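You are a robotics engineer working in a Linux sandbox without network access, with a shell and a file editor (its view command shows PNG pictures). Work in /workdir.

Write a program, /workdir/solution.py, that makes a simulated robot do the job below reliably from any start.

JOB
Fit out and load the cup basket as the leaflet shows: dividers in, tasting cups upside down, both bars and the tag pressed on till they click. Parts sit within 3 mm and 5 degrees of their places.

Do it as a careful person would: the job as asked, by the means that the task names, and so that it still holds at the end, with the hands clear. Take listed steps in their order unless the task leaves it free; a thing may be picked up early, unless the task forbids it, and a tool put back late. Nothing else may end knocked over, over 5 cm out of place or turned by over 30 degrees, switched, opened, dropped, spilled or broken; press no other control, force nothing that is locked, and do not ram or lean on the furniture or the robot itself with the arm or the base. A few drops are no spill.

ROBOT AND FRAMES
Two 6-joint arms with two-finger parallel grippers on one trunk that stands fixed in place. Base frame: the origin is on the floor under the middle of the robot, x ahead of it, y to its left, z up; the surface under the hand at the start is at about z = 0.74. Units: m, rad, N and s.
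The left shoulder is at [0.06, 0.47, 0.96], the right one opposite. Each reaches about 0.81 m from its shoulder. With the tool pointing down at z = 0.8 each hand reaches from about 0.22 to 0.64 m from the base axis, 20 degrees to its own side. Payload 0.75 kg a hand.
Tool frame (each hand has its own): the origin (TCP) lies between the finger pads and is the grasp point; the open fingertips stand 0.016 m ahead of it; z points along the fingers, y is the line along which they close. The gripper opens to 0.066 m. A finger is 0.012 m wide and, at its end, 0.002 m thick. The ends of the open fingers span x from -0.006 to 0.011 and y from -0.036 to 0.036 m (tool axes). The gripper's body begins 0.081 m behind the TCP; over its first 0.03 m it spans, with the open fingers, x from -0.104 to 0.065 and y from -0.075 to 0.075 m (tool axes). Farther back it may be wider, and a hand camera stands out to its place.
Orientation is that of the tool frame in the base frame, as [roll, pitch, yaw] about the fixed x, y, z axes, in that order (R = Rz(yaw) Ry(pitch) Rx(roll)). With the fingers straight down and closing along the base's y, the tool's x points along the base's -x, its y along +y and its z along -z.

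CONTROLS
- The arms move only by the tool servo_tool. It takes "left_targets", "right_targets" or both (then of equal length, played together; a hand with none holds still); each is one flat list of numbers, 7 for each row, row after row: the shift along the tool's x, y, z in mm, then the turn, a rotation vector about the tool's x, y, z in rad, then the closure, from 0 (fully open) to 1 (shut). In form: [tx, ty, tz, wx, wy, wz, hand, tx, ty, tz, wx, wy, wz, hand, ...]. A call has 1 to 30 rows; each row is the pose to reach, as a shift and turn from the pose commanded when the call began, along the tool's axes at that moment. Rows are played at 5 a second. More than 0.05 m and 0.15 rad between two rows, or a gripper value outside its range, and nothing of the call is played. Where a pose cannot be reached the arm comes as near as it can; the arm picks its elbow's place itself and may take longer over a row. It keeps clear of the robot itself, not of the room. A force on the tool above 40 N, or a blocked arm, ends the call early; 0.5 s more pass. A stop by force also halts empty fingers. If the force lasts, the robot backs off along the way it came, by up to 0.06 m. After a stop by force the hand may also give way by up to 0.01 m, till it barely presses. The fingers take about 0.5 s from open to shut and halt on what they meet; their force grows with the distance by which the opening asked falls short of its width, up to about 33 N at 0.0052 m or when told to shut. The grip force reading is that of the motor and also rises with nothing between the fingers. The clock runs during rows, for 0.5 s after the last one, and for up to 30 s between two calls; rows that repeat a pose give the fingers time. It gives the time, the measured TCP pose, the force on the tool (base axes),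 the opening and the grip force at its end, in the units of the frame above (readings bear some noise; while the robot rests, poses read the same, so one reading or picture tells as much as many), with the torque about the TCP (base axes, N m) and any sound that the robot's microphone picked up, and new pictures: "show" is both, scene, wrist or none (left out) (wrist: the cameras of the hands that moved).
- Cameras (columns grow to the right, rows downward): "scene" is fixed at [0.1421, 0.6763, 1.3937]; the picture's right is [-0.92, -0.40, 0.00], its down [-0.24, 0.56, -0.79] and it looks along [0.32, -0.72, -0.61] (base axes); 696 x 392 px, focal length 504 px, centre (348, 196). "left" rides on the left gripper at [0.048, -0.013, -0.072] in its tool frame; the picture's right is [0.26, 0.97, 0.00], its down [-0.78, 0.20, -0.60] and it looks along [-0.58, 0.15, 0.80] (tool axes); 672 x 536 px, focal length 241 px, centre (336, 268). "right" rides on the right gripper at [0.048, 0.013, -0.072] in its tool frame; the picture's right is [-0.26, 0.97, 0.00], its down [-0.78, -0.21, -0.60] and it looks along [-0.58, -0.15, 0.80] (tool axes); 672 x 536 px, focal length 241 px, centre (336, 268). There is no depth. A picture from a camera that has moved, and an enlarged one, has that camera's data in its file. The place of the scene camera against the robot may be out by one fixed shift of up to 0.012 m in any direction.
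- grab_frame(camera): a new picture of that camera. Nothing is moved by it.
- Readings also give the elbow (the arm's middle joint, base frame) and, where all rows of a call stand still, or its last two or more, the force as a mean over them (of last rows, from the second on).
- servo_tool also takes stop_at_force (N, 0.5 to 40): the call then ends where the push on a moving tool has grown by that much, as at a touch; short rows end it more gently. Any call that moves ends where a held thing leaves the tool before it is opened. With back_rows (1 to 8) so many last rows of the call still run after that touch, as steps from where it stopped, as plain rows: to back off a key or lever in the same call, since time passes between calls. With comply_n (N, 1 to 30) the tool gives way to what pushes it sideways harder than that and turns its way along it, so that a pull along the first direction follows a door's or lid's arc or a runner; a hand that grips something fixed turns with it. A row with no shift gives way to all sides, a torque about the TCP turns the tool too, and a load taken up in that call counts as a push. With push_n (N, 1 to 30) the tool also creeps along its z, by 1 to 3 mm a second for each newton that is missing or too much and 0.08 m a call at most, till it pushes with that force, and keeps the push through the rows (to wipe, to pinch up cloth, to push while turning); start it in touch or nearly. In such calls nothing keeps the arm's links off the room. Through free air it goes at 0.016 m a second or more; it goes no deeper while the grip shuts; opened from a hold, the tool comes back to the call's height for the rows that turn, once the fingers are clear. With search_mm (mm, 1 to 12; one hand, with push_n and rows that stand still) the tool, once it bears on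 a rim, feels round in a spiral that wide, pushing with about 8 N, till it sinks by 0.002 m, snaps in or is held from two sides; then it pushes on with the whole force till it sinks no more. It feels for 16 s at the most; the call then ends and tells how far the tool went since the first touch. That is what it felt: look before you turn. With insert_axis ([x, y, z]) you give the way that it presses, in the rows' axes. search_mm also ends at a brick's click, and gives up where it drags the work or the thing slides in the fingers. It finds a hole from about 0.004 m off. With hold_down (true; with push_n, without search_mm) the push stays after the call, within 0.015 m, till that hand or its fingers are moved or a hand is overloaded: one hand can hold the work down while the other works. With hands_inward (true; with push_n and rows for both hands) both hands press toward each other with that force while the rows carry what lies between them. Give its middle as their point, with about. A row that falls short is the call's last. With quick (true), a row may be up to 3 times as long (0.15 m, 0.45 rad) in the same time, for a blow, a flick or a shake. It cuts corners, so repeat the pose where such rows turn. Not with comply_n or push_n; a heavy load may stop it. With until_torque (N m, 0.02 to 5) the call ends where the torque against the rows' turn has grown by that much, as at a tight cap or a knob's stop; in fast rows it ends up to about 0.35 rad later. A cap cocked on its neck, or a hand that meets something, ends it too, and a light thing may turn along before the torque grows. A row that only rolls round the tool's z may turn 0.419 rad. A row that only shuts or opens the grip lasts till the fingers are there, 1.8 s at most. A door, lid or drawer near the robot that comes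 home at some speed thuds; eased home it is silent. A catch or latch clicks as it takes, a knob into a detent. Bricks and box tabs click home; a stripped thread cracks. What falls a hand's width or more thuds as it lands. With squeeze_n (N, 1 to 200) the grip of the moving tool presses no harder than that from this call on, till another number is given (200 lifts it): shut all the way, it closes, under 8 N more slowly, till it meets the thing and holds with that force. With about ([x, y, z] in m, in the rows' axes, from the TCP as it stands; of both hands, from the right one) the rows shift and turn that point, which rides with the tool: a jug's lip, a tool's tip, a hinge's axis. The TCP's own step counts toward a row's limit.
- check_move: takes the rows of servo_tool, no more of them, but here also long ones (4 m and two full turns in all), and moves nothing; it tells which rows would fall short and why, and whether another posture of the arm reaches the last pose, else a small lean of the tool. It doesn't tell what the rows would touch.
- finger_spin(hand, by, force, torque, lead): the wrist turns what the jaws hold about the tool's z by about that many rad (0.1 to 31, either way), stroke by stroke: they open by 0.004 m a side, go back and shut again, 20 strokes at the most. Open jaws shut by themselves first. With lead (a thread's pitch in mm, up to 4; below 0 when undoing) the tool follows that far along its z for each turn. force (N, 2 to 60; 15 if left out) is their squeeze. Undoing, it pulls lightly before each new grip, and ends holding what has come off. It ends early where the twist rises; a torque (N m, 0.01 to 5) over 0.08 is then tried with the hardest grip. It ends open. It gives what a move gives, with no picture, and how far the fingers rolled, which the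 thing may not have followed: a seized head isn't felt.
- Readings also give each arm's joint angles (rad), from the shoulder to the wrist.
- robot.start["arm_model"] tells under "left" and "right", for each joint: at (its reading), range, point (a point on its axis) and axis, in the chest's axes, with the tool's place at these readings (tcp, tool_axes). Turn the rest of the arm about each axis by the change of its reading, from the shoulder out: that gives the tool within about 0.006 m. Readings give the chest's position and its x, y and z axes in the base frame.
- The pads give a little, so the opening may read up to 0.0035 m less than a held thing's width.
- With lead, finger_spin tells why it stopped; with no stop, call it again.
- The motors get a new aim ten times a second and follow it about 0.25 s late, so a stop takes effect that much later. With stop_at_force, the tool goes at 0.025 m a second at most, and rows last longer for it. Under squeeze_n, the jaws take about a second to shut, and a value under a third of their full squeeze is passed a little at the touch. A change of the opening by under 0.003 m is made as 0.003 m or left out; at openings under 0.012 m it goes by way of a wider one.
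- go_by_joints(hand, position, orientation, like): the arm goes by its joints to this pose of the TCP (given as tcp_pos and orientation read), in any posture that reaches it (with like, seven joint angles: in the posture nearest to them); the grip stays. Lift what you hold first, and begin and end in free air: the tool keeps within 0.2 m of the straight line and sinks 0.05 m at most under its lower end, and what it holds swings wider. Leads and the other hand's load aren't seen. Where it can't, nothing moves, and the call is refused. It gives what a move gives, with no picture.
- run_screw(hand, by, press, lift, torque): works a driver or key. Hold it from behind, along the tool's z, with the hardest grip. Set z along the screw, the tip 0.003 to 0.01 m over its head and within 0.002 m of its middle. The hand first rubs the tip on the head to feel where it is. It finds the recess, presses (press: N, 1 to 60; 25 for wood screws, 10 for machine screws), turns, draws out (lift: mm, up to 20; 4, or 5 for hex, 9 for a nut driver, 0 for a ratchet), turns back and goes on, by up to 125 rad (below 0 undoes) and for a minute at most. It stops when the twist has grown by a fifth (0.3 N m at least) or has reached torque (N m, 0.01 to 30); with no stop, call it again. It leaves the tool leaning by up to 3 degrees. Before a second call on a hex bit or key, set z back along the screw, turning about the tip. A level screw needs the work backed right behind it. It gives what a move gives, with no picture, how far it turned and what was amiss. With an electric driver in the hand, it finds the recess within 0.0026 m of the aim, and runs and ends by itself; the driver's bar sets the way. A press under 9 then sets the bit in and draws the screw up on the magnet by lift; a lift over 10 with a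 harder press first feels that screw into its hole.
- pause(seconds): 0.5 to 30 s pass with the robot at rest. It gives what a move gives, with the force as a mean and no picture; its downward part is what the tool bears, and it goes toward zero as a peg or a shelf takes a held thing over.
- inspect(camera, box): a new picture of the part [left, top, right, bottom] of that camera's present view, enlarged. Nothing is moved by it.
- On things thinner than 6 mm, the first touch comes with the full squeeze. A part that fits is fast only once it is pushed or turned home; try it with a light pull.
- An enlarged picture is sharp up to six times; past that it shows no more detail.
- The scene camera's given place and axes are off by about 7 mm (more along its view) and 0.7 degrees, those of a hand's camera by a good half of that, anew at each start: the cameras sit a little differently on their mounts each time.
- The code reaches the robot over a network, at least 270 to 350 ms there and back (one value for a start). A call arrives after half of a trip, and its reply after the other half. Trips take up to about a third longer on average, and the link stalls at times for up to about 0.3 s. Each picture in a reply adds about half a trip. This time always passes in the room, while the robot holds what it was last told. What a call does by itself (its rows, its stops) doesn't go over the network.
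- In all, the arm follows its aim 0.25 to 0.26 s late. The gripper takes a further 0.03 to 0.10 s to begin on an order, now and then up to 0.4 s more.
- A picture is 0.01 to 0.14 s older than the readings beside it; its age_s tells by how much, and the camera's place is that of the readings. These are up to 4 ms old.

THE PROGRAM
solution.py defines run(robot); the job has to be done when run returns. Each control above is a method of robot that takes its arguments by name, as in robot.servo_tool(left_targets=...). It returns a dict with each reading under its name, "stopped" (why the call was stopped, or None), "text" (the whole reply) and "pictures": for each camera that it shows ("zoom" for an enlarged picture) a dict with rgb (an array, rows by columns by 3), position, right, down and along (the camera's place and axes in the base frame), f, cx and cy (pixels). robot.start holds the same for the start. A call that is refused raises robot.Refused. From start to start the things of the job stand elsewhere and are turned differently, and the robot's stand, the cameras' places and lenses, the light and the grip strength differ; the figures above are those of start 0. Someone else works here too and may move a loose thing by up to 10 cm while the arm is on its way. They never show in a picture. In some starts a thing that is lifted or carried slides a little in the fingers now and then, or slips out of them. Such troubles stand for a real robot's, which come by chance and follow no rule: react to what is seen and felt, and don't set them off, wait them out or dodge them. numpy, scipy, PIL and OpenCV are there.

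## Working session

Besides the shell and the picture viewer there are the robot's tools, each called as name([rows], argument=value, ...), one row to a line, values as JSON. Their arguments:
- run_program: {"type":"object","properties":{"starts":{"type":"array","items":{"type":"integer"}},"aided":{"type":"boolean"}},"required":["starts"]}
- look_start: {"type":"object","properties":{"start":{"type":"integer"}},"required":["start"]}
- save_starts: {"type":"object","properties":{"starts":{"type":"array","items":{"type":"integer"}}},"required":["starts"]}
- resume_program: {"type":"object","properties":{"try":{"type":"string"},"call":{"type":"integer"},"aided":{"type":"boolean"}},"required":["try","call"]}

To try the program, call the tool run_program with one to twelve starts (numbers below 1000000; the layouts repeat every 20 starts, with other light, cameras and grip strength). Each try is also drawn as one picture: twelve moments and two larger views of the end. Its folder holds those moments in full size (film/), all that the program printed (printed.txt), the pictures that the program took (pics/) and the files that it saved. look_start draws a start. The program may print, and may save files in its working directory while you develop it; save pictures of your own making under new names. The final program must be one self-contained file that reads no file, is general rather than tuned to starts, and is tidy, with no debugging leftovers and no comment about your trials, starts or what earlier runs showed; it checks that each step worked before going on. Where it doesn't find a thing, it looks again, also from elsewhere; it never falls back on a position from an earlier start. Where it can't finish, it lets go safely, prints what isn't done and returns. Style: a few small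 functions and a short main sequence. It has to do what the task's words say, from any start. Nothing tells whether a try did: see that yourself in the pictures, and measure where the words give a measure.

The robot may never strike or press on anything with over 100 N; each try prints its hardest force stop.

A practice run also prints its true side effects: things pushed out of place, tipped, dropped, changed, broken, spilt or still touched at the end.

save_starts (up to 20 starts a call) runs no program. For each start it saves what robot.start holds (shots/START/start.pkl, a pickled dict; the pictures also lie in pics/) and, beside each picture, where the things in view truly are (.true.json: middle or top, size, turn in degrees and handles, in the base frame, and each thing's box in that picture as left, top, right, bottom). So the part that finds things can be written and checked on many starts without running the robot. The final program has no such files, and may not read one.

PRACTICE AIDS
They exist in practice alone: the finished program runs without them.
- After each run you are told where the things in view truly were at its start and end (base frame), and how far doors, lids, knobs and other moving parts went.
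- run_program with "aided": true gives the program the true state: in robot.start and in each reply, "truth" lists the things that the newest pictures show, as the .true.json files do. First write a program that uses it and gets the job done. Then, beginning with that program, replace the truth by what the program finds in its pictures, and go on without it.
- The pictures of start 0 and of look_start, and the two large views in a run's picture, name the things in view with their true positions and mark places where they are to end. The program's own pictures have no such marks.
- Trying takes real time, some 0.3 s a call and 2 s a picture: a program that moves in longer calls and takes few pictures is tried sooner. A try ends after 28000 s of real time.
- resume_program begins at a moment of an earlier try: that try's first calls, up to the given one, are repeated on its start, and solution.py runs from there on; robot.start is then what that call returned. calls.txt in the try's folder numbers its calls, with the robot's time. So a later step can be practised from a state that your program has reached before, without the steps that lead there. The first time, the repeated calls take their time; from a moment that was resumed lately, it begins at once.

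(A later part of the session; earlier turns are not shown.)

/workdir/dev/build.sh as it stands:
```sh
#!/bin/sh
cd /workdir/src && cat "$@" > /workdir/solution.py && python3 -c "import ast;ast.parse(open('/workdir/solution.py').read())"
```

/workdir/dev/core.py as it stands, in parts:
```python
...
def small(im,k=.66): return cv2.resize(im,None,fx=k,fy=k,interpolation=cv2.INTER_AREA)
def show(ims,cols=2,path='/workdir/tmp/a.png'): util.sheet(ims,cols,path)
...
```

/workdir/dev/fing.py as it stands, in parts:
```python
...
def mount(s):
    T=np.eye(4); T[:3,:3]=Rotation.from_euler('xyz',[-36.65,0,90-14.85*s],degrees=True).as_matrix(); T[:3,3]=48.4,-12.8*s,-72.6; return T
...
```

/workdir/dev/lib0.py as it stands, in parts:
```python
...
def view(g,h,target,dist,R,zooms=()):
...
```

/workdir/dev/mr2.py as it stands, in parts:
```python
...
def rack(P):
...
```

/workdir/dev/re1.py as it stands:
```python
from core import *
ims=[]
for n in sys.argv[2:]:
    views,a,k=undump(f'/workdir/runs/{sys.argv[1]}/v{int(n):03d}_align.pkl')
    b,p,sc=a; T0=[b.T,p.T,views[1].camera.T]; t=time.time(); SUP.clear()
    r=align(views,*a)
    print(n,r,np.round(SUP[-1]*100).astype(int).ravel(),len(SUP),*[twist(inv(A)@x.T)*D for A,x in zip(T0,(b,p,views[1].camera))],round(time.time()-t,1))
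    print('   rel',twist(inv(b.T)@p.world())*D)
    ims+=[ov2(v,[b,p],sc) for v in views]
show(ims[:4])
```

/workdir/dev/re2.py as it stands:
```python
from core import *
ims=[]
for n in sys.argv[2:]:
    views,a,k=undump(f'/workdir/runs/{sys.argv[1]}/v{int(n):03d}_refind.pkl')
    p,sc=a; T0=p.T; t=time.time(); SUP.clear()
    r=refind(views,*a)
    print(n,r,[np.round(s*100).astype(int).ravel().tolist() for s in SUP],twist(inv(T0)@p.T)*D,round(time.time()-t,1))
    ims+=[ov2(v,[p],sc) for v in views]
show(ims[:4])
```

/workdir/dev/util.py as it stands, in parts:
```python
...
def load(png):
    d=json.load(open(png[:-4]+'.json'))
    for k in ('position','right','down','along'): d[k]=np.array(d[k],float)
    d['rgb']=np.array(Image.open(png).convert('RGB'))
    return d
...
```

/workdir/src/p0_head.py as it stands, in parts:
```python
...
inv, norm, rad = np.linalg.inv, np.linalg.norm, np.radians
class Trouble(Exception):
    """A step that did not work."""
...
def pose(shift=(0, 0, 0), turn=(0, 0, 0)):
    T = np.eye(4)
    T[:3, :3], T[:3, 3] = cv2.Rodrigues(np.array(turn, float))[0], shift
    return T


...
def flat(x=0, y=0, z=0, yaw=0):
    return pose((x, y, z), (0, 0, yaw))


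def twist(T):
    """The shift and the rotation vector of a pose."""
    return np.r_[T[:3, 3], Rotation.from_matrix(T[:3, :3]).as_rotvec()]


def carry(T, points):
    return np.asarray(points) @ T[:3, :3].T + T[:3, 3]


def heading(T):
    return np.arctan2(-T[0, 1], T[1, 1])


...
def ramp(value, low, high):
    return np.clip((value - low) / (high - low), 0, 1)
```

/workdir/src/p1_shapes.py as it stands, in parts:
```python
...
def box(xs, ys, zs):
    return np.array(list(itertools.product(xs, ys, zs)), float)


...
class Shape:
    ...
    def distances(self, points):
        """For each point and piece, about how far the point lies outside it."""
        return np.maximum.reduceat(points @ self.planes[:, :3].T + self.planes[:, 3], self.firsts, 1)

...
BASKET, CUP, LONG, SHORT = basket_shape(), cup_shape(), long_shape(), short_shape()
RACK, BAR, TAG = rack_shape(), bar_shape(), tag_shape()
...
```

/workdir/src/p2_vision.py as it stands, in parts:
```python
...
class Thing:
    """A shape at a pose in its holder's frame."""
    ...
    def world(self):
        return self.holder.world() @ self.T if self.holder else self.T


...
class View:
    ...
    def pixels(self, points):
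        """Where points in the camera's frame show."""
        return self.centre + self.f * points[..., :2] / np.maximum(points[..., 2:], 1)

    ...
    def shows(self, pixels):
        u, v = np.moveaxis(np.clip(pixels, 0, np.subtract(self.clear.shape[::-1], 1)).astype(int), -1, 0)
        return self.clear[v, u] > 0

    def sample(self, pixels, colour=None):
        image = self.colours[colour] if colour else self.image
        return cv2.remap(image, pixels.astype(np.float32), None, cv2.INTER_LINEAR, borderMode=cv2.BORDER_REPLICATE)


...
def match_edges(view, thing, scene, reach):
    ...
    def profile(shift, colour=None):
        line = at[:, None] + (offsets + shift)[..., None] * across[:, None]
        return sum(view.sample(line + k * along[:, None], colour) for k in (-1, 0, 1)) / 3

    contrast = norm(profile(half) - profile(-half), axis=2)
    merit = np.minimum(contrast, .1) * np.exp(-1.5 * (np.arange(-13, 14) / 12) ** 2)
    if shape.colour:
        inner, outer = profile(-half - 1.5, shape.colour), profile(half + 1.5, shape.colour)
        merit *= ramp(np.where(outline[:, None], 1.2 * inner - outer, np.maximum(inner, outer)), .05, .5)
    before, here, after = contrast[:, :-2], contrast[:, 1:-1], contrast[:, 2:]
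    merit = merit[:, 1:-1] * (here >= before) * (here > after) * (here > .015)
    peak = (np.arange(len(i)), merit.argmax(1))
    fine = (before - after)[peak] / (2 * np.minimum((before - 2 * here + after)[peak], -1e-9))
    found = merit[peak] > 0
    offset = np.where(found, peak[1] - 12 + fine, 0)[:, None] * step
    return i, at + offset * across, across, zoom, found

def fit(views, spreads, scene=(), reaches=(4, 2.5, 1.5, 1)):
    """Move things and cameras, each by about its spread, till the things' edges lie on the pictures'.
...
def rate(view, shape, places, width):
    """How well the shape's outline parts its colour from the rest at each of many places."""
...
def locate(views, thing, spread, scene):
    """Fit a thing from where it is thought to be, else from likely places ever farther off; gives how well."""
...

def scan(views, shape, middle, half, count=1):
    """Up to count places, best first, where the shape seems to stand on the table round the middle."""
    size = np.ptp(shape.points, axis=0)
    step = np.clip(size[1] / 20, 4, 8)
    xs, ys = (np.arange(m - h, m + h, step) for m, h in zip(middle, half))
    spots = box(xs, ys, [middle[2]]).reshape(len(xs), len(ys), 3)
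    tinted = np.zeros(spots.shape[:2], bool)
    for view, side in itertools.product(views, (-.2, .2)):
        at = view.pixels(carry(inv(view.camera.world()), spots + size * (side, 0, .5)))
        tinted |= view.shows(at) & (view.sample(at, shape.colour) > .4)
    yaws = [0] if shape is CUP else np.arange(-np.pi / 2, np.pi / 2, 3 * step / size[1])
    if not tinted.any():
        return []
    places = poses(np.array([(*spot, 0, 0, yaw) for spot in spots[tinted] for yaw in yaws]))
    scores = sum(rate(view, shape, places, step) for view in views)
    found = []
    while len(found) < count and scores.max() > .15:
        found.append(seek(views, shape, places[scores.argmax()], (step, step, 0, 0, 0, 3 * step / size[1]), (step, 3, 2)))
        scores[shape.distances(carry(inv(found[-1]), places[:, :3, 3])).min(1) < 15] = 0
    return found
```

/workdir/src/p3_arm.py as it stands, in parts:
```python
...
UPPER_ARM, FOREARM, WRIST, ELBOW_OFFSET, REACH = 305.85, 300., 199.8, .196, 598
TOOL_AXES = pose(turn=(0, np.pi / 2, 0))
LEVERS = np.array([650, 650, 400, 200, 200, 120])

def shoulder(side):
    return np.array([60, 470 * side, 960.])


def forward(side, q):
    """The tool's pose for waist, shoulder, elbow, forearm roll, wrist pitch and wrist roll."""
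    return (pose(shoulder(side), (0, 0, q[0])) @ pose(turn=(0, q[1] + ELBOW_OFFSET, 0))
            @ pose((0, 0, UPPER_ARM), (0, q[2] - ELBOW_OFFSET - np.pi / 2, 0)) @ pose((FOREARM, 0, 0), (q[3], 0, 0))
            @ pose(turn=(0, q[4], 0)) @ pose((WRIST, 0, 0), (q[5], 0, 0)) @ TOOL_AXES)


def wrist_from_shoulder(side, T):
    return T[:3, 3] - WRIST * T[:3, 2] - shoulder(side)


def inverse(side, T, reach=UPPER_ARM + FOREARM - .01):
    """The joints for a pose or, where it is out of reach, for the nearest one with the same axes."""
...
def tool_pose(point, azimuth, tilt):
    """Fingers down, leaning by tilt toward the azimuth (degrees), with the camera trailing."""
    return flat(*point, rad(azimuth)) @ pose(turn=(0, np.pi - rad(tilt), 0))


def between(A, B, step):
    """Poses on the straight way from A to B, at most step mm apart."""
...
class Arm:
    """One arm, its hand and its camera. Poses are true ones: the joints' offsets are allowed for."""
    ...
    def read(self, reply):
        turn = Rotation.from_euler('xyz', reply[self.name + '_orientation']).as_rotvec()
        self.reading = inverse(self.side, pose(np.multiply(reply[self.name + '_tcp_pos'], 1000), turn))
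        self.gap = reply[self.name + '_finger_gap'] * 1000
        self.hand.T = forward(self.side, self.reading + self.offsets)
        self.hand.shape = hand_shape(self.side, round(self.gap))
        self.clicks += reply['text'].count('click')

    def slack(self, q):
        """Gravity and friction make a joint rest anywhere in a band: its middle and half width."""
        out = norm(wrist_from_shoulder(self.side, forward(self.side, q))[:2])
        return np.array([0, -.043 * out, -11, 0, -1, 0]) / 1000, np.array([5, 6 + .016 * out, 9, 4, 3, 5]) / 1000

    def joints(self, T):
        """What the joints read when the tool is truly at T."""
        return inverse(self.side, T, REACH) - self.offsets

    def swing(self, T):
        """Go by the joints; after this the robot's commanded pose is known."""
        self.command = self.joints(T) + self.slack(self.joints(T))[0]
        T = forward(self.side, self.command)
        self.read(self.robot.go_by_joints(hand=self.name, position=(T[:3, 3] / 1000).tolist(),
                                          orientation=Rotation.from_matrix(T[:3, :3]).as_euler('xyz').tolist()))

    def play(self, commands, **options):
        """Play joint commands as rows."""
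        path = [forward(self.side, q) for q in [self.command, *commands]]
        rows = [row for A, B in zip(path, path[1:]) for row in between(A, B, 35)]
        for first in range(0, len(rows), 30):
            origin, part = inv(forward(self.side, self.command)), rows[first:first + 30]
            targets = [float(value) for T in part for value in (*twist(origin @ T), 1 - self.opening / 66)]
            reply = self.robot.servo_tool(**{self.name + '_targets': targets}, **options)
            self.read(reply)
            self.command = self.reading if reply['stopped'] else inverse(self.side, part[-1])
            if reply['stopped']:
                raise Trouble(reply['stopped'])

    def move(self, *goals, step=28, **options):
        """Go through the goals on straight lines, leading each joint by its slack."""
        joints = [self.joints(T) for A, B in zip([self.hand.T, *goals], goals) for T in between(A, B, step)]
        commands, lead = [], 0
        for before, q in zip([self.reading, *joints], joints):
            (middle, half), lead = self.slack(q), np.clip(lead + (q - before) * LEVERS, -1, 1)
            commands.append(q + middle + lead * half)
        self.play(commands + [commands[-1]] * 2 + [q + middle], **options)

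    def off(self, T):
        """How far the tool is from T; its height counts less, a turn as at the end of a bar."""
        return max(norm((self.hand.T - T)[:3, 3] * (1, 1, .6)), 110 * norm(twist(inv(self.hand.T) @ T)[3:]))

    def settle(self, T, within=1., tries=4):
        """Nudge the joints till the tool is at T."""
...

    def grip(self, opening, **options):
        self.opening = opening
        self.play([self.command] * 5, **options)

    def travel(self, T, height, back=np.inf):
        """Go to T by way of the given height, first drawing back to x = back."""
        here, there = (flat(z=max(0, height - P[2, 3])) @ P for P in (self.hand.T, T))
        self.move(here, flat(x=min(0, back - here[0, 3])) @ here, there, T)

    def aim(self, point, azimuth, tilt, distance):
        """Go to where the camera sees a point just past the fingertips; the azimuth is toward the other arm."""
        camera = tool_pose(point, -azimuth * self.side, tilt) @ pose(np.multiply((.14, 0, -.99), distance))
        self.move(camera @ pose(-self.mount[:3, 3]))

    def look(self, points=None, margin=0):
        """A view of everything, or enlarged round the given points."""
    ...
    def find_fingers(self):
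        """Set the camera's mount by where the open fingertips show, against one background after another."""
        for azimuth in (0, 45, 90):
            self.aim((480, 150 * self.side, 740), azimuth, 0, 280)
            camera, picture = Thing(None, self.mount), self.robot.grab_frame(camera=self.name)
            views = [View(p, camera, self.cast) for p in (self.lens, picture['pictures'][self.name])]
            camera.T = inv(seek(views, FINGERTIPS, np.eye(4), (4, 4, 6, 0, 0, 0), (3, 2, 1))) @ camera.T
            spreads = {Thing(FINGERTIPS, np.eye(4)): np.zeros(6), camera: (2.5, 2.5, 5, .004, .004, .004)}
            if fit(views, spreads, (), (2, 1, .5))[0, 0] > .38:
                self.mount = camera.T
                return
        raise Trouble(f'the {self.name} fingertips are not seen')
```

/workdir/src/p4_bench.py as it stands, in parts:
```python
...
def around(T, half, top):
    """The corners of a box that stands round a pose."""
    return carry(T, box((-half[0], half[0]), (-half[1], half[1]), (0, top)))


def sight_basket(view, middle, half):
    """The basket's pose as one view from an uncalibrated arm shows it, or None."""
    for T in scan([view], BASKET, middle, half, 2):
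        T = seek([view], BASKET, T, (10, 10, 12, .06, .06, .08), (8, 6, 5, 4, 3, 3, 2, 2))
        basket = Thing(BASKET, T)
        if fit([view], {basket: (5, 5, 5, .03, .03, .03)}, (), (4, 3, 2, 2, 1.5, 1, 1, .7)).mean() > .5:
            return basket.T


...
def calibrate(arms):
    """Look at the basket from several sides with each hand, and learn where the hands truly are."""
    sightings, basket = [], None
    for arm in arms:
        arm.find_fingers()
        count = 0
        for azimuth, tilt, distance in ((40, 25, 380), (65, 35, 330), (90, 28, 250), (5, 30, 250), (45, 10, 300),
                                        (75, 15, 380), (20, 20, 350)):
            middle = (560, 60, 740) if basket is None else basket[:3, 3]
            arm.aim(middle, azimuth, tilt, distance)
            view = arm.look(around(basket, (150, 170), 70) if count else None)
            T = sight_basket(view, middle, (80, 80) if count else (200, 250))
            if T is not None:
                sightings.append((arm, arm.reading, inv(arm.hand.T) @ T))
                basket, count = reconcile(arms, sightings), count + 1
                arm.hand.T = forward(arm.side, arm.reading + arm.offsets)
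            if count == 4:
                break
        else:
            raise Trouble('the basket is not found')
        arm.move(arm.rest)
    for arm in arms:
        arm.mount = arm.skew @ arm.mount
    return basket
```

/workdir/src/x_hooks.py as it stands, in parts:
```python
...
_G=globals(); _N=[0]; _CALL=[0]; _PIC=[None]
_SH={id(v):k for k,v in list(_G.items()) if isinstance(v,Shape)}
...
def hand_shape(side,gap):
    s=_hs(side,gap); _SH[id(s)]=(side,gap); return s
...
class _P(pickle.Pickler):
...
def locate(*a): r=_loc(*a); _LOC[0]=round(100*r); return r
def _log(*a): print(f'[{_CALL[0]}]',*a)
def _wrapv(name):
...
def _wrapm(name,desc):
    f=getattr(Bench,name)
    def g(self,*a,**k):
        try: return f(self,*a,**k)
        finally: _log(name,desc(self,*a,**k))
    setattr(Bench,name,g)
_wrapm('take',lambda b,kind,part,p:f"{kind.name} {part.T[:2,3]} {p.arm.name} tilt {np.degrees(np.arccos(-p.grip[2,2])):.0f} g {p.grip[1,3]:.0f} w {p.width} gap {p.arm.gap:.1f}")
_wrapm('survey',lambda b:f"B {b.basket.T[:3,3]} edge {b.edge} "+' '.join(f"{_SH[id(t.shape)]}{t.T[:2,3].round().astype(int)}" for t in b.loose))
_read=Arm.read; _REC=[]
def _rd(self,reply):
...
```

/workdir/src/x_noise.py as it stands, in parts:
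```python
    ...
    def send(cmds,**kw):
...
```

View /workdir/tmp/a.png

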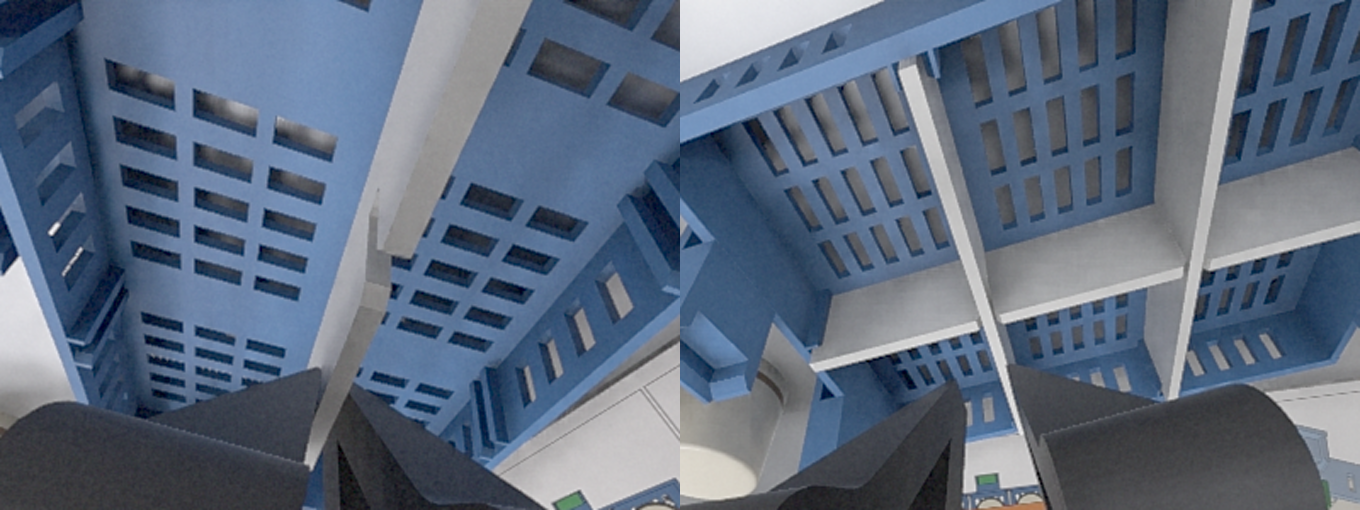

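```bash
cd /workdir; cat > solution.py <<'E'
import numpy as np
from scipy.spatial.transform import Rotation as Ro
def run(robot):
    r=robot.pause(seconds=.5)
    R=Ro.from_euler('xyz',r['right_orientation']).as_matrix(); dn=R.T@[0,0,-1]
    def shot(): robot.inspect(camera='left',box=[200,140,368,274])
    def rep(r): print(np.round(np.multiply(r['right_tcp_pos'],1000),1),r['right_ft_force'],r['stopped'])
    def go(ds,**k):
        r=robot.servo_tool(right_targets=[float(v) for d in ds for v in (*(dn*d),0,0,0,1)],**k); rep(r)
    robot.grab_frame(camera='left')
    go([0]*8+[10,20,30,40,50])
    for i in range(12): go([2,4,4,4])
    robot.grab_frame(camera='left')
    go([-10,-20,-40,-60,-80,-100])
    robot.grab_frame(camera='left')
E
```

```text
(no output)
```

resume_program(try="022_start12", call=148)

```text
start 12: the program ran to its end; ended at 406 s after 18 calls; force stops 0; side effects: none; picture: runs/023_start12/film.png
truly, at the start (base frame, m): 
truly, at the end (base frame, m): 
[553.  -52.1 844.4] [1.9, 1.0, 0.9] None
[553.3 -51.7 842.8] [1.3, 0.9, 1.5] None
[552.7 -52.  838.5] [-0.4, 1.2, 0.7] None
[552.6 -52.3 834.3] [0.1, -0.2, 0.9] None
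[552.  -52.6 830.9] [-2.1, -1.4, 1.2] None
[552.8 -52.1 829.6] [-2.5, -2.9, 4.3] None
[554.2 -51.  829.7] [0.3, 1.4, 5.4] None
[555.4 -49.9 829.8] [-1.6, -0.8, 9.1] None
[556.3 -48.9 829.6] [-1.7, -2.8, 11.1] None
[557.1 -48.  829.3] [-3.2, -2.8, 13.0] None
[558.  -47.3 829.5] [-4.3, -3.9, 14.9] None
[559.6 -45.8 829.5] [-1.0, -1.8, 17.1] None
[560.1 -45.3 829.5] [-5.9, -4.6, 18.4] None
[548.9 -54.9 874.7] [-0.3, -0.4, -1.9] None
```

```bash
cd /workdir; cat > solution.py <<'E'
def run(robot):
    robot.grab_frame(camera='right')
    r=robot.servo_tool(right_targets=[0,0,0,0,0,0,1]*5,squeeze_n=18); print(r['text'])
    robot.grab_frame(camera='right')
E
```

```text
(no output)
```

resume_program(try="022_start12", call=153)

```text
start 12: the program ran to its end; ended at 395 s after 3 calls; force stops 0; side effects: none; picture: runs/024_start12/film.png
truly, at the start (base frame, m): 
truly, at the end (base frame, m): 
time: 394.6
left_tcp_pos: [0.3114, 0.3902, 1.0318]
left_orientation: [3.016, 0.117, 2.74]
left_ft_force: [-1.3, 1.0, -0.6]
left_mean force: [-1.32, 0.77, -0.38]
left_wrist_torque: [0.04, -0.03, 0.0]
left_finger_gap: 0.0129
left_gripper_force: 0.1
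left_joint angles: [0.403, -0.389, 0.0, 2.065, -0.129, 1.351, 0.03]
left_elbow: [0.0059, 0.4929, 1.2599]
right_tcp_pos: [0.3535, -0.1592, 0.8094]
right_orientation: [3.122, 0.398, -2.484]
right_ft_force: [0.2, 0.3, -0.8]
right_mean force: [0.79, 0.38, -0.27]
right_wrist_torque: [-0.07, -0.02, 0.03]
right_finger_gap: 0.0
right_gripper_force: 0.0
right_joint angles: [0.838, 0.342, 0.0, 2.098, -0.166, 0.311, 0.323]
right_elbow: [0.165, -0.353, 1.2229]
right joints allow a turn about the tool's z of: [2.793, -3.316]
chest position: [0.0, -0.0, 0.9602]
chest axes: [[1.0, 0.0, 0.0], [0.0, 1.0, 0.0], [0.0, 0.0, 1.0]]
```

```bash
cd /workdir/dev; cat > t3.py <<'E'
from core import *
fs=sorted(glob.glob('/workdir/runs/024_start12/pics/*right.png')); print(fs)
ims=[load(f)['rgb'] for f in fs[-2:]]
ims=[cv2.imread('/workdir/runs/022_start12/v151_refind.jpg')[...,::-1]]+ims
show([small(i) for i in ims],3)
E
python t3.py
```

```text
['/workdir/runs/024_start12/pics/189_right.png', '/workdir/runs/024_start12/pics/192_right.png']
```

View /workdir/tmp/a.png

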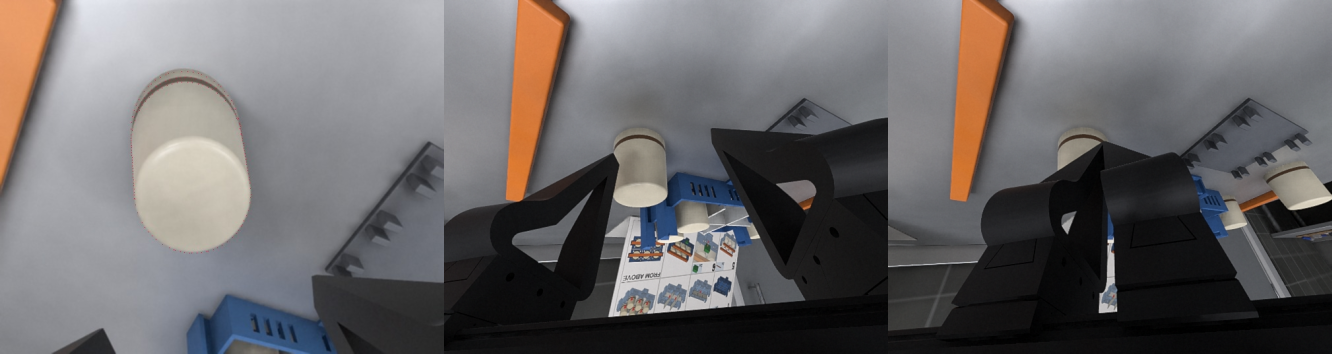

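```bash
cd /workdir/dev; cat > stiff.py <<'E'
from core import *
def jac(side,q):
    T=forward(side,q); J=[]
    for j in range(6):
        U=forward(side,q+1e-6*np.eye(6)[j]); J.append(np.r_[(U-T)[:3,3]/1000,T[:3,:3]@twist(inv(T)@U)[3:]]/1e-6)
    return np.array(J).T
R=[r for d in sys.argv[1:] for r in pickle.load(open(f'/workdir/runs/{d}/rec.pkl','rb'))]
tau=np.array([-jac(s,q).T@np.r_[F,M] for c,s,cmd,q,F,M,l in R]); e=np.array([cmd-q for c,s,cmd,q,F,M,l in R]); Q=np.array([r[3] for r in R]); S=[r[1] for r in R]
out=np.array([norm(wrist_from_shoulder(s,forward(s,q))[:2]) for s,q in zip(S,Q)])/1000
G=np.array([jac(s,q)[2] for s,q in zip(S,Q)])
for j in range(6):
    A=np.c_[tau[:,j],np.ones(len(R)),out,G[:,j],np.cos(Q[:,1]+Q[:,2])]
    c=np.linalg.lstsq(A,e[:,j],rcond=None)[0]
    A2=np.c_[e[:,j],A[:,1:]]; c2=np.linalg.lstsq(A2,tau[:,j],rcond=None)[0]
    print(j,'K',round(1/c[0],1),round(c2[0],1),'rest',c[1:]*1000,'res mrad',(np.std(e[:,j]-A@c)*1000).round(2),'tau sd',tau[:,j].std().round(2),'tau max',abs(tau[:,j]).max().round(2))
E
python stiff.py 022_start12 021_start12
```

```text
0 K 609.8 18.2 rest [ 3.96e+00 -7.66e+00 -9.70e+09 -1.05e+00] res mrad 3.16 tau sd 0.34 tau max 0.92
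1 K 1596.5 8.6 rest [ 8.42  9.68 61.51  2.24] res mrad 4.42 tau sd 0.52 tau max 1.6
2 K 1163.4 9.6 rest [-9.49  0.7   3.16 -2.64] res mrad 7.34 tau sd 0.8 tau max 1.77
3 K 601.4 2.0 rest [-0.75  0.89 38.54  1.89] res mrad 3.07 tau sd 0.11 tau max 0.37
4 K 287.2 45.0 rest [-3.75  3.31 -8.85  2.41] res mrad 4.46 tau sd 0.58 tau max 1.35
5 K 140.9 0.4 rest [ 4.79 -9.78  0.   -3.21] res mrad 3.9 tau sd 0.03 tau max 0.08
```

```bash
cd /workdir; cat > src/x_press.py <<'E'
import pickle
np.set_printoptions(suppress=True,linewidth=200,precision=1)
def jac(side,q):
    T=forward(side,q); J=[]
    for j in range(6):
        U=forward(side,q+1e-6*np.eye(6)[j]); J.append(np.r_[(U-T)[:3,3]/1000,T[:3,:3]@twist(inv(T)@U)[3:]]/1e-6)
    return np.array(J).T
def run(robot):
    st=pickle.loads(pickle.dumps(robot.start)); 
    st['pictures']={'right':robot.grab_frame(camera='right')['pictures']['right']}
    robot.start=st
    arm=Arm(robot,'right'); R=[]
    rd=arm.read
    def read(r): rd(r); arm.last=r
    arm.read=read
    arm.opening=0
    K=np.array([43,265,227,10.4,37.1,10.4])
    for P in (tool_pose((430,-260,800),30,22),tool_pose((500,-200,800),90,25)):
      P[:3,3]=(360,-240,800) if len(R)==0 else (540,-180,800)
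      arm.swing(flat(z=60)@arm.hand.T); arm.travel(P,900); G=flat(z=-42)@P; arm.move(G,step=5); q0=arm.reading; T0=arm.hand.T; c0=arm.command
      print('touch',T0[:3,3],arm.last['right_ft_force'])
      for f in (4,8,12,16,20,24,0):
        dq=-f*jac(-1,q0)[2]/K
        try: arm.play([c0+dq]*5)
        except Trouble as t: print(t); break
        F,M=arm.last['right_mean force'],arm.last['right_wrist_torque']
        tau=-jac(-1,arm.reading).T@np.r_[F,M]
        print(f,twist(inv(flat(*T0[:3,3]))@arm.hand.T)[:3],F,'e',(arm.command-arm.reading-c0+q0)*1000,'tau*10',tau*10)
      arm.move(flat(z=80)@G)
E
dev/build.sh p0_head.py p1_shapes.py p2_vision.py p3_arm.py x_press.py
```

```text
(no output)
```

resume_program(try="022_start12", call=148)

```text
start 12: the program ran to its end; ended at 417 s after 19 calls; force stops 1, the hardest at 46 N; side effects: none; picture: runs/025_start12/film.png
truly, at the start (base frame, m): 
truly, at the end (base frame, m): 
touch [ 368.6 -232.4  774.7] [-11.1, -6.2, 25.4]
4 [0.5 0.5 0. ] [-6.74, -3.52, 23.7] e [ 0.5  4.7  5.9 -6.   7.4 11.3] tau*10 [-5.3 76.9 19.1  0.7  3.4  0.4]
8 [ 1.   0.6 -0.2] [-5.58, -2.22, 24.72] e [ 1.3  9.2 10.9  3.9 15.1 -3.8] tau*10 [-6.5 85.5 30.4  0.6  8.2  0.1]
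12 [ 1.1  0.6 -0.3] [-2.79, -0.08, 25.62] e [  1.7  14.5  16.5 -19.1  19.2  21.6] tau*10 [-6.7 95.9 48.4  1.  14.4  0.1]
16 [ 1.1  0.3 -0.4] [-3.14, 0.04, 27.69] e [ -0.2  20.   23.  -19.8  17.1  14.6] tau*10 [ -8.1 104.   52.6   1.2  15.9   0.2]
20 [ 1.1  0.2 -0.6] [-3.48, -0.21, 32.98] e [ -0.5  25.2  27.6 -16.8  21.9  13.5] tau*10 [ -8.1 123.7  62.5   1.4  18.3   0.1]
24 [ 1.1  0.2 -0.7] [-4.87, 0.2, 35.86] e [ -3.2  30.6  31.5  30.4  25.4 -27.5] tau*10 [-11.6 132.4  64.4   1.2  17.5  -0.2]
0 [ 1.8  0.7 -0. ] [-7.17, -4.41, 22.14] e [ -0.8  -3.5   7.5   6.   -6.4 -15.5] tau*10 [-3.3 69.4 11.6  0.5  0.3  0.3]
touch [ 369.4 -233.4  774.1] [-5.3, -4.8, 27.3]
4 [ 0.7  0.5 -0.1] [-5.01, -3.18, 29.29] e [ -3.    5.8   4.2 -14.5   3.5   4. ] tau*10 [ -1.2  99.3  32.   -8.7 -16.2  -1.6]
8 [ 0.9 -0.  -0.2] [-2.94, -2.05, 31.51] e [ -4.5  12.5   8.2 -18.8   3.7  -0.7] tau*10 [  0.1 112.7  47.4 -11.  -13.   -1.2]
stopped in row 3 (right hand): the force on the tool passed its limit at 46 N (the readings are from after the stop); the commanded pose is now the measured one
```

```bash
cd /workdir
python - <<'E'
p='src/p2_vision.py'; s=open(p).read()
s=s.replace("merit *= ramp(np.where","merit *= .15 + ramp(np.where")
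open(p,'w').write(s)
p='src/p3_arm.py'; s=open(p).read()
s=s.replace("LEVERS = np.array([650, 650, 400, 200, 200, 120])","LEVERS, STIFFNESS = np.array([650, 650, 400, 200, 200, 120]), np.array([200, 210, 175, 50, 70, 50])")
s=s.replace("""        self.gap = reply[self.name + '_finger_gap'] * 1000
""","""        self.gap, self.posture = reply[self.name + '_finger_gap'] * 1000, reply[self.name + '_joint angles']
""")
s=s.replace("position=(T[:3, 3] / 1000).tolist(),","position=(T[:3, 3] / 1000).tolist(), like=self.posture,")
a=s.index("    def play("); b=s.index("    def move(")
s=s[:a]+'''    def send(self, rows, **options):
        """Play up to 30 poses; gives why the call was stopped, if it was."""
        origin = inv(forward(self.side, self.command))
        targets = [float(value) for T in rows for value in (*twist(origin @ T), 1 - self.opening / 66)]
        reply = self.robot.servo_tool(**{self.name + '_targets': targets}, **options)
        self.read(reply)
        self.command = self.reading if reply['stopped'] else inverse(self.side, rows[-1])
        return reply['stopped']

    def play(self, commands, **options):
        """Play joint commands; after a stop, rise into free air and take up the commanded pose anew."""
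        path = [forward(self.side, q) for q in [self.command, *commands]]
        rows = [row for A, B in zip(path, path[1:]) for row in between(A, B, 35)]
        for first in range(0, len(rows), 30):
            stopped = self.send(rows[first:first + 30], **options)
            if stopped:
                self.send([flat(z=z) @ forward(self.side, self.command) for z in range(12, 73, 12)])
                self.swing(self.hand.T)
                raise Trouble(stopped)

'''+s[b:]
s=s.replace('''    def grip(self''','''    def press(self, T, force):
        """Bear straight down with the fingertips, by sending each joint on by its share of the load."""
        q, tip = self.joints(T), (4, 0, 12)
        rise = np.array([carry(forward(self.side, q + step) - forward(self.side, q), tip)[2] for step in np.eye(6) / 1000])
        self.play([q + self.slack(q)[0] - k * force * rise / STIFFNESS for k in (.2, .4, .6, .8, 1, 1, 1, 1, .6, .3, .1)])

    def grip(self''')
open(p,'w').write(s)
E
cat > src/p5_job.py <<'E'


# ---------------------------------------------------------------- the parts

def grips(width, points, azimuths=(90,), tilts=(10, 16, 22, 27, 32, 37, 42), rolls=(0,)):
    """Ways to pinch a part with the fingertips: what each costs, the width held and the tool's pose on the part."""
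    return [((tilt / 22) ** 2 + norm(point[:2]) / 30 + abs(roll) / 3, width,
             pose(point, (0, rad(roll), 0)) @ tool_pose((0, 0, 0), azimuth, tilt) @ pose((-3.8, 0, -14)))
            for point, azimuth, tilt, roll in itertools.product(points, azimuths, tilts, rolls)]


def turns(count):
    return [flat(yaw=2 * np.pi * k / count) for k in range(count)]


# depth: how far a part sinks from where it first meets anything; rough: grips that only serve to bring it nearer
Kind = collections.namedtuple('Kind', 'name shape grips depth clicks turns squeeze rough', defaults=(False, turns(2), 200, []))
LONG_DIVIDER = Kind('long divider', LONG, grips(4, [(0, -y, 27) for y in (0, 12, 52, 66)]), 38)
SHORT_DIVIDER = Kind('short divider', SHORT, grips(4, [(0, -y, 27) for y in (20, 30, 42)]), 42)
TASTING_CUP = Kind('cup', CUP, grips(50, [(0, 0, 47)]), 39, False, turns(24), 18, grips(50, [(0, 0, 47)], tilts=(48, 55)))
HOLDING_BAR = Kind('bar', BAR, grips(18, [(0, -y, 7) for y in (0, 20, 36, 55, 72, 86)]), 11, True,
                   rough=grips(18, [(0, -y, 12) for y in (40, 90)], tilts=(20, 32), rolls=(-26, -15, 15, 26)))
NAME_TAG = Kind('tag', TAG, grips(15, [(0, 0, 21.5)]) + grips(32, [(0, 0, 22.5)], [0]), 16, True,
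                rough=grips(15, [(0, 0, 20)], tilts=(0,)))
BASKET_WALL = Kind('basket', BASKET, grips(4, [(-74, y, 28) for y in (-85, -60, 60, 85)], (-90, 90)), 0, turns=turns(1))
Plan = collections.namedtuple('Plan', 'cost arm width grip start end')

STEPS = ([(LONG_DIVIDER, flat(z=4.4))] + [(SHORT_DIVIDER, flat(0, y, 4.4, np.pi / 2)) for y in (36, -36)]
         + [(TASTING_CUP, flat(x, y, 7.5)) for y in (-72, 0, 72) for x in (-36, 36)]
         + [(HOLDING_BAR, flat(x, 0, 67)) for x in (-36, 36)] + [(NAME_TAG, flat(-96, 0, 17.2))])


def refind(views, thing, scene):
    """Fit a thing that stands about where it was; gives whether it is there."""
    return locate(views, thing, (3, 3, .5, 0, 0, .025 * (thing.shape is not CUP)), scene) > .3


def align(views, basket, part, scene):
    """Fit the basket and a part in or over it, in the frame of the first view; gives whether both are there."""
    spreads = {basket: (3, 3, 1.5, .005, .005, .02), views[1].camera: (2, 2, 2, .006, .006, .006)}
    fit(views, spreads, scene, (5, 4, 3, 2))
    spreads[part] = (2, 3, 3, .04, .04, 0) if part.shape is CUP else (1, 3, 3, .05, .02, .015)
    locate(views, part, spreads[part], scene)
    return fit(views, spreads, scene, (1.5, 1)).min() > .25


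class Bench:
    """The arms and what is known of the things on the table."""

    def __init__(self, robot):
        self.arms, self.loose, self.fitted = [Arm(robot, 'left'), Arm(robot, 'right')], [], {}
        self.basket = self.rack = self.table = self.edge = self.stands = None

    def scene(self):
        return [self.basket, self.rack, *self.loose, *self.fitted.values()]

    def other(self, arm):
        return self.arms[arm is self.arms[0]]

    def park(self, arm):
        if arm.off(arm.rest) > 20:
            arm.travel(arm.rest, self.table + 160)

    def level(self, thing):
        thing.T = flat(*thing.T[:2, 3], self.table, heading(thing.T))

    def survey(self):
        """Find the basket, the table's front edge and all loose things."""
        views, (x, y, z) = [], self.basket.T[:3, 3]
        for arm in self.arms:
            self.park(self.other(arm))
            for dx, dy, *way in ((-60, 290, 90, 0, 380), (-170, 140, 0, 0, 380), (-175, 0, 90, 12, 260)):
                arm.travel(arm.aim((x + dx, y + dy * arm.side, z), *way), z + 160)
                views.append(arm.look())
        refind(views, self.basket, self.fitted.values())
        self.level(self.basket)
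        self.loose = []
        for shape in (CUP, BAR, TAG, RACK):
            count = 1 if shape is RACK else sum(kind.shape is shape for step, (kind, _) in enumerate(STEPS) if step not in self.fitted)
            area = ((x - 175, y, z), (130, 170)) if shape is RACK else ((480, y, z), (300, 480))
            found = scan(views, shape, *area, self.basket, count + 2) if count else []
            found.sort(key=lambda T: -sum(rate(view, shape, T[None], 2.5)[0] for view in views))
            self.loose += [Thing(shape, T) for T in found[:count]]
        self.rack = self.loose.pop()
        for thing in [self.rack, *self.loose]:
            refind(views, thing, self.scene())
        if len(self.fitted) < 3:
            dividers = [Thing(shape, self.rack.T @ flat(dx, 0, 2)) for shape, dx in ((SHORT, -34), (SHORT, 34), (LONG, 0))]
            self.loose += [thing for thing in dividers if refind(views, thing, self.scene() + dividers)]
        if self.edge is None:
            line = self.rack.T[:3, 3] - np.outer(np.arange(55, 200, 4), (1, 0, 0))
            at = [view.pixels(carry(inv(view.camera.T), line)) for view in views]
            drops = sum(np.diff(view.sample(p[None], 'light')[0]) * view.shows(p)[1:] * view.shows(p)[:-1] for view, p in zip(views, at))
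            self.edge = line[drops.argmin(), 0]

    def room(self, points, but=()):
        """How far the points keep from all things but the given ones."""
        near = points[points[:, 2] < self.table + 110]
        return min([20] + [thing.shape.distances(carry(inv(thing.world()), near)).min(initial=20)
                           for thing in self.scene() if thing not in but and norm(near - thing.world()[:3, 3], axis=1).min(initial=999) < 160])

    def strain(self, arm, T, opening, but=()):
        """How awkward a pose is for the hand; infinite where it is out of reach or has no room."""
        span = max(norm(wrist_from_shoulder(arm.side, flat(z=z) @ T)) for z in (0, 40))
        if span > REACH:
            return np.inf
        q, points = inverse(arm.side, T), carry(T, hand_shape(arm.side, opening).points)
        if q[2] > 2.6 or q[4] < .3 or abs(q[3]) > 1.5 or abs(q[5]) > 2.2:
            return np.inf
        room = min(self.room(points, but), 3 * (points[:, 2].min() - self.table))
        return np.inf if room < 2.5 else 1.5 * ramp(span, 560, REACH) + 4 * ramp(room, 7, 2.5) + abs(q[5]) / 4

    def plan(self, kind, part, start, end, rough=()):
        """The easiest way to take a part from one pose to another; its cost is infinite if there is none."""
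        best = Plan(np.inf, *[None] * 5)
        for (cost, width, grip), arm in itertools.product([*kind.grips, *rough], self.arms):
            chosen = []
            for T, play in ((start, 16), (end, 8)):
                if cost < best.cost:
                    strains = [self.strain(arm, T @ turn @ grip, width + play, [part]) for turn in kind.turns]
                    cost, chosen = cost + min(strains), chosen + [kind.turns[np.argmin(strains)]]
            if cost < best.cost:
                best = Plan(cost, arm, width, grip, *chosen)
        return best

    def halfway(self, kind, part, place):
        """A free spot on the table to which a part can be taken and from which it can be fitted."""
        spots = [flat(*(a + b) / 2, self.table, yaw) for a, b in itertools.combinations_with_replacement(self.stands, 2)
                 for yaw in ([0] if kind is TASTING_CUP else rad([-45, 0, 45, 90]))]
        spots = [T for T in spots if self.room(carry(T, part.shape.points[::3]), [part]) > 18]
        spots.sort(key=lambda T: norm((T - part.T)[:3, 3]) + norm((T - place)[:3, 3]))
        for T in spots:
            if self.plan(kind, part, T, place).cost < 9 and self.plan(kind, part, part.T, T, kind.rough).cost < np.inf:
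                return T
        raise Trouble(f'the {kind.name} is out of reach')

    def free_shift(self, things, shifts):
        """The first of the shifts by which the things can slide without meeting others."""
        points = np.vstack([carry(thing.world(), thing.shape.points[::3]) for thing in things])
        return next((s for s in shifts if all(self.room(points + k * s, things) > 7 for k in (1, .7, .4))), np.zeros(3))

    def take(self, kind, part, plan):
        """Grip a part, having seen on the way down that it is still there, and just where."""
        arm, grip = plan.arm, plan.start @ plan.grip
        self.park(self.other(arm))
        arm.opening = 66
        arm.travel(flat(z=80) @ part.world() @ grip, self.table + 150)
        for height in (24, 24, 0):
            if not refind([arm.look(carry(part.world(), part.shape.points), 25)], part, self.scene()):
                raise Trouble(f'the {kind.name} is no longer where it was')
            T, arm.opening = part.world() @ grip, min(66, plan.width + 16)
            if arm.off(flat(z=24) @ T) < 7:
                arm.move(T, step=6, stop_at_force=18)
                break
            arm.move(flat(z=40) @ T, flat(z=24) @ T, step=12)
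        arm.settle(T, 2)
        arm.grip(0, squeeze_n=kind.squeeze)
        if abs(arm.gap - plan.width + 1.5) > 3:
            raise Trouble(f'the {kind.name} is not gripped')

    def let_go(self, arm):
        arm.grip(min(66, arm.gap + 10))
        arm.move(flat(z=25) @ arm.hand.T, flat(z=70) @ arm.hand.T, step=14)

    def drag(self, kind, handle, things, shifts):
        """Slide things along the table by one of them."""
        shift, plan = self.free_shift(things, shifts), self.plan(kind, handle, handle.T, handle.T)
        if norm(shift) > 8 and plan.arm:
            self.take(kind, handle, plan)
            plan.arm.move(flat(*shift) @ plan.arm.hand.T, step=8)
            self.let_go(plan.arm)
            for thing in things:
                thing.T = flat(*shift) @ thing.T

    def draw_in(self):
        """Bring the basket within easy reach, first making room by easing the rack toward the table's edge."""
        (x, y), rack = self.basket.T[:2, 3], [self.rack, *self.loose[-3:]]
        if x > 535:
            shifts = [s for s in box(range(-45, 1, 5), range(-30, 31, 10), [0])
                      if norm(s) < 46 and rack[0].T[0, 3] + s[0] > self.edge + 32]
            shifts.sort(key=lambda s: max(0, rack[0].T[0, 3] + s[0] - 350) + .3 * norm(s))
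            self.drag(LONG_DIVIDER, rack[-1], rack, shifts)
            shifts = sorted(box(range(-100, 1, 5), range(-40, 41, 10), [0]),
                            key=lambda s: max(0, x + s[0] - 515) + .6 * max(0, abs(y + s[1] - 45) - 10) + .2 * norm(s))
            self.drag(BASKET_WALL, self.basket, [self.basket], shifts)
            self.survey()

    def lift(self, kind, part, plan, end):
        """Pick a part up and hold it just over a pose."""
        self.take(kind, part, plan)
        self.loose.remove(part)
        part.T, part.holder = inv(plan.grip), plan.arm.hand
        hover = flat(z=kind.depth + 14) @ end @ plan.end @ plan.grip
        plan.arm.travel(hover, self.table + 95 + plan.grip[2, 3], self.basket.T[0, 3])

    def watch(self, arm, part, place):
        """See with both hands how a part lies to the basket; gives how far its points are from their places."""
        watcher, basket = self.other(arm), self.basket
        if watcher.off(watcher.rest) < 20:
            watcher.move(watcher.aim(carry(basket.T, (-15, 0, 45)), 65, 35, 380))
        views = [a.look(around(basket.T, (105, 125), 95)) for a in (arm, watcher)]
        if not align(views, basket, part, [*self.scene(), part, arm.hand]):
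            raise Trouble('the part is not seen at the basket')
        return carry(inv(basket.T) @ part.world() - place, part.shape.points)

    def lower(self, kind, part, arm, place):
        """Line the held part up with its place and sink it in, looking at each stage."""
        for _ in range(12):
            misses = self.watch(arm, part, place)
            goal = self.basket.T @ place @ inv(part.T)
            self.level(self.basket)
            if norm(misses, axis=1).max() < 2.2:
                return
            if misses[:, 2].max() < kind.depth - 2.5:
                if kind is TASTING_CUP:
                    arm.move(flat(z=8) @ goal, step=6)
                    arm.settle(flat(z=8) @ goal)
                arm.move(flat(z=-1) @ goal, step=5)
                if kind.clicks:
                    arm.press(goal, 28)
                    self.watch(arm, part, place)
                    return
            elif misses[:, 2].min() < kind.depth + 1:
                arm.move(flat(z=25) @ arm.hand.T, step=10)
            else:
                arm.move(flat(z=kind.depth + 5) @ goal, step=8)
                arm.settle(flat(z=kind.depth + 5) @ goal)
                arm.move(flat(z=kind.depth - 7) @ goal, step=4)
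        raise Trouble(f'the {kind.name} jams')

    def fit_part(self, step):
        kind, place = STEPS[step]
        parts = [thing for thing in self.loose if thing.shape is kind.shape]
        if not parts:
            raise Trouble(f'no {kind.name} is found')
        part = max(parts, key=lambda t: norm(t.T[:3, 3] - shoulder(1)) - t.T[1, 3])
        plan = self.plan(kind, part, part.T, self.basket.T @ place)
        if not plan.arm:
            spot = self.halfway(kind, part, self.basket.T @ place)
            plan = self.plan(kind, part, part.T, spot, kind.rough)
            self.lift(kind, part, plan, spot)
            plan.arm.move(flat(z=1) @ spot @ plan.end @ plan.grip, step=10)
            self.let_go(plan.arm)
            part.T, part.holder = spot @ plan.end, None
            self.loose.append(part)
            plan = self.plan(kind, part, part.T, self.basket.T @ place)
        self.lift(kind, part, plan, self.basket.T @ place)
        place = place @ plan.end
        self.lower(kind, part, plan.arm, place)
        part.T, part.holder = inv(self.basket.T) @ part.world(), self.basket
        self.let_go(plan.arm)
        self.watch(plan.arm, part, place)
        self.level(self.basket)
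        self.fitted[step] = part

    def recover(self):
        for arm in self.arms:
            if arm.opening == 0:
                self.let_go(arm)
        self.survey()


def prepare(bench):
    for arm in bench.arms:
        arm.swing(arm.rest)
    bench.basket = Thing(BASKET, calibrate(bench.arms))
    bench.table = bench.basket.T[2, 3]
    bench.survey()
    bench.stands = [thing.T[:2, 3] for thing in bench.scene()[:-3]]
    bench.draw_in()


def work(bench):
    troubles = 0
    while len(bench.fitted) < len(STEPS) and troubles < 3:
        try:
            bench.fit_part(len(bench.fitted))
        except Trouble as trouble:
            print('Trouble:', trouble)
            troubles += 1
            bench.recover()
    for arm in bench.arms:
        bench.park(arm)


def run(robot):
    bench = Bench(robot)
    prepare(bench)
    work(bench)
E
python - <<'E'
p='/workdir/src/p3_arm.py'; s=open(p).read()
s=s.replace('''"""Go to where the camera sees a point just past''','''"""The pose from which the camera sees a point just past''').replace("        self.move(camera @ pose(-self.mount[:3, 3]))","        return camera @ pose(-self.mount[:3, 3])")
s=s.replace("self.aim((480, 150 * self.side, 740), azimuth, 0, 280)","self.move(self.aim((480, 150 * self.side, 740), azimuth, 0, 280))")
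open(p,'w').write(s)
p='/workdir/src/p4_bench.py'; s=open(p).read()
s=s.replace("arm.aim(middle, azimuth, tilt, distance)","arm.move(arm.aim(middle, azimuth, tilt, distance))").replace("scan([view], BASKET, middle, half, 2)","scan([view], BASKET, middle, half, None, 2)")
open(p,'w').write(s)
p='/workdir/src/p2_vision.py'; s=open(p).read()
s=s.replace("def scan(views, shape, middle, half, count=1):","def scan(views, shape, middle, half, basket, count):")
s=s.replace("    yaws = [0] if","    if basket:\n        tinted &= (abs(carry(inv(basket.T), spots)) > (80, 120, 999)).any(2)\n    yaws = [0] if")
open(p,'w').write(s)
p='/workdir/src/x_hooks.py'; s=open(p).read()
a=s.index("_wrapm('take'"); b=s.index("_read=Arm.read")
s=s[:a]+'''_wrapm('take',lambda b,kind,part,p:f"{kind.name} {part.world()[:2,3]} {p.arm.name} tilt {np.degrees(np.arccos(-p.grip[2,2])):.0f} g {p.grip[1,3]:.0f} w {p.width} gap {p.arm.gap:.1f}")
_wrapm('survey',lambda b:f"B {b.basket.T[:3,3]} edge {b.edge:.0f} "+' '.join(f"{_SH[id(t.shape)]}{t.T[:2,3].round().astype(int)}" for t in b.scene()[1:] if not t.holder))
_watch=Bench.watch
def _w(self,arm,part,place):
    m=_watch(self,arm,part,place)
    _log('  miss',twist(inv(flat(*place[:3,3]))@inv(self.basket.T)@part.world()@inv(place)@flat(*place[:3,3]))*[1,1,1,57.3,57.3,57.3],'held' if part.holder is arm.hand else 'FREE',_SH[id(part.shape)],'clicks',arm.clicks)
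    return m
Bench.watch=_w
class _PB(_P):
    def persistent_id(self,o):
        if isinstance(o,_R): return ('R',)
        if isinstance(o,np.ndarray) and o.size>1e5: return ('Z',o.shape)
        return _P.persistent_id(self,o)
_fp=Bench.fit_part
def _f(self,step):
    with open(f'ck{_CALL[0]:03d}.pkl','wb') as fh: _PB(fh).dump(({k:v for k,v in self.__dict__.items() if k!='arms'},[{k:v for k,v in a.__dict__.items() if k!='last'} for a in self.arms]))
    _log('STEP',step)
    return _fp(self,step)
Bench.fit_part=_f
_CK=None #CK
if _CK:
    import base64
    def prepare(bench):
        class U(pickle.Unpickler):
            def find_class(s,m,n): return (lambda:Thing(None,None)) if n=='Namespace' else super().find_class(m,n)
            def persistent_load(s,p):
                return bench.arms[0].robot if p[0]=='R' else np.zeros(p[1],np.uint8) if p[0]=='Z' else _G[p[1]] if isinstance(p[1],str) else hand_shape(*p[1])
        b,arms=U(io.BytesIO(base64.b64decode(_CK))).load(); bench.__dict__.update(b)
        for a,d in zip(bench.arms,arms): a.__dict__.update(d)
    def _ai(self,robot,name): self.robot=robot
    Arm.__init__=_ai
'''+s[b:]
s=s.replace("def _log(*a): print(f'[{_CALL[0]}]',*a)","def _log(*a): print(f'[{_CALL[0]}]',*a,file=open('trace.txt','a'))")
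open(p,'w').write(s)
open('/workdir/dev/ck.py','w').write('''import sys,base64,subprocess
subprocess.run('/workdir/dev/b.sh')
s=open('/workdir/solution.py').read()
s=s.replace("_CK=None #CK","_CK=%r"%base64.b64encode(open(f'/workdir/runs/{sys.argv[1]}/ck{int(sys.argv[2]):03d}.pkl','rb').read()))
open('/workdir/solution.py','w').write(s)
''')
E
dev/b.sh; cd dev;  python re1.py 022_start12 46 104 113 126 148; python re2.py 022_start12 40 61 83 107 129
```

```text
46 True [86 85 90 98] 3 [ 1.42  1.05 -0.76  0.04  0.04  0.13] [ 0.04 -2.22 -2.72 -0.29 -0.07 -0.07] [-0.73  0.03  1.39  0.03  0.14 -0.04] 0.6
   rel [  -0.13    3.72   49.51   -0.28    0.71 -179.87]
104 True [75 85 72 84] 3 [ 0.16  0.52 -0.05 -0.01  0.04  0.12] [ 0.23 -0.38  0.32 -0.03  0.5  -0.03] [ 0.67 -0.94 -0.32 -0.11 -0.14 -0.13] 0.6
   rel [ -0.38 -36.23   4.32   0.37   0.42 -90.04]
113 True [77 80 78 76] 3 [-1.21 -0.54 -0.16 -0.1   0.27 -0.1 ] [-0.12  0.38 -0.35  0.16  0.31  0.  ] [ 1.65 -0.31 -0.09 -0.05 -0.11 -0.27] 0.5
   rel [-36.05 -70.91  58.34   0.26   0.09 -29.62]
126 True [76 82 83 86] 6 [-0.04  0.03  0.25 -0.11  0.14  0.11] [ 1.02  0.67  3.41  0.19 -0.16  0.  ] [ 2.7   0.79 -0.99 -0.26 -0.08 -0.1 ] 2.5
   rel [-34.78 -71.93   7.41   0.14  -0.2  -30.  ]
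148 True [76 86 77 82] 6 [ 0.76  0.59  0.48  0.05 -0.02 -0.1 ] [ 0.88  0.28  3.62  0.32 -0.13  0.  ] [ 2.28  0.4  -0.56 -0.26 -0.    0.  ] 2.6
   rel [ 36.9  -72.2    7.62   0.28  -0.21 -30.  ]
40 True [[76, 92]] [ 0.87 -0.19 -0.23  0.    0.    0.13] 0.1
61 True [[86, 96]] [ 0.49 -0.5   0.09  0.    0.   -0.2 ] 0.1
83 True [[61, 99], [53, 99], [54, 99], [57, 99]] [-0.28  0.    0.04  0.    0.   -0.42] 1.2
107 True [[91, 77]] [-0.36 -1.01 -0.16  0.    0.   -0.  ] 0.0
129 True [[89, 73]] [-1.14 -0.01 -0.43  0.    0.    0.  ] 0.0
```

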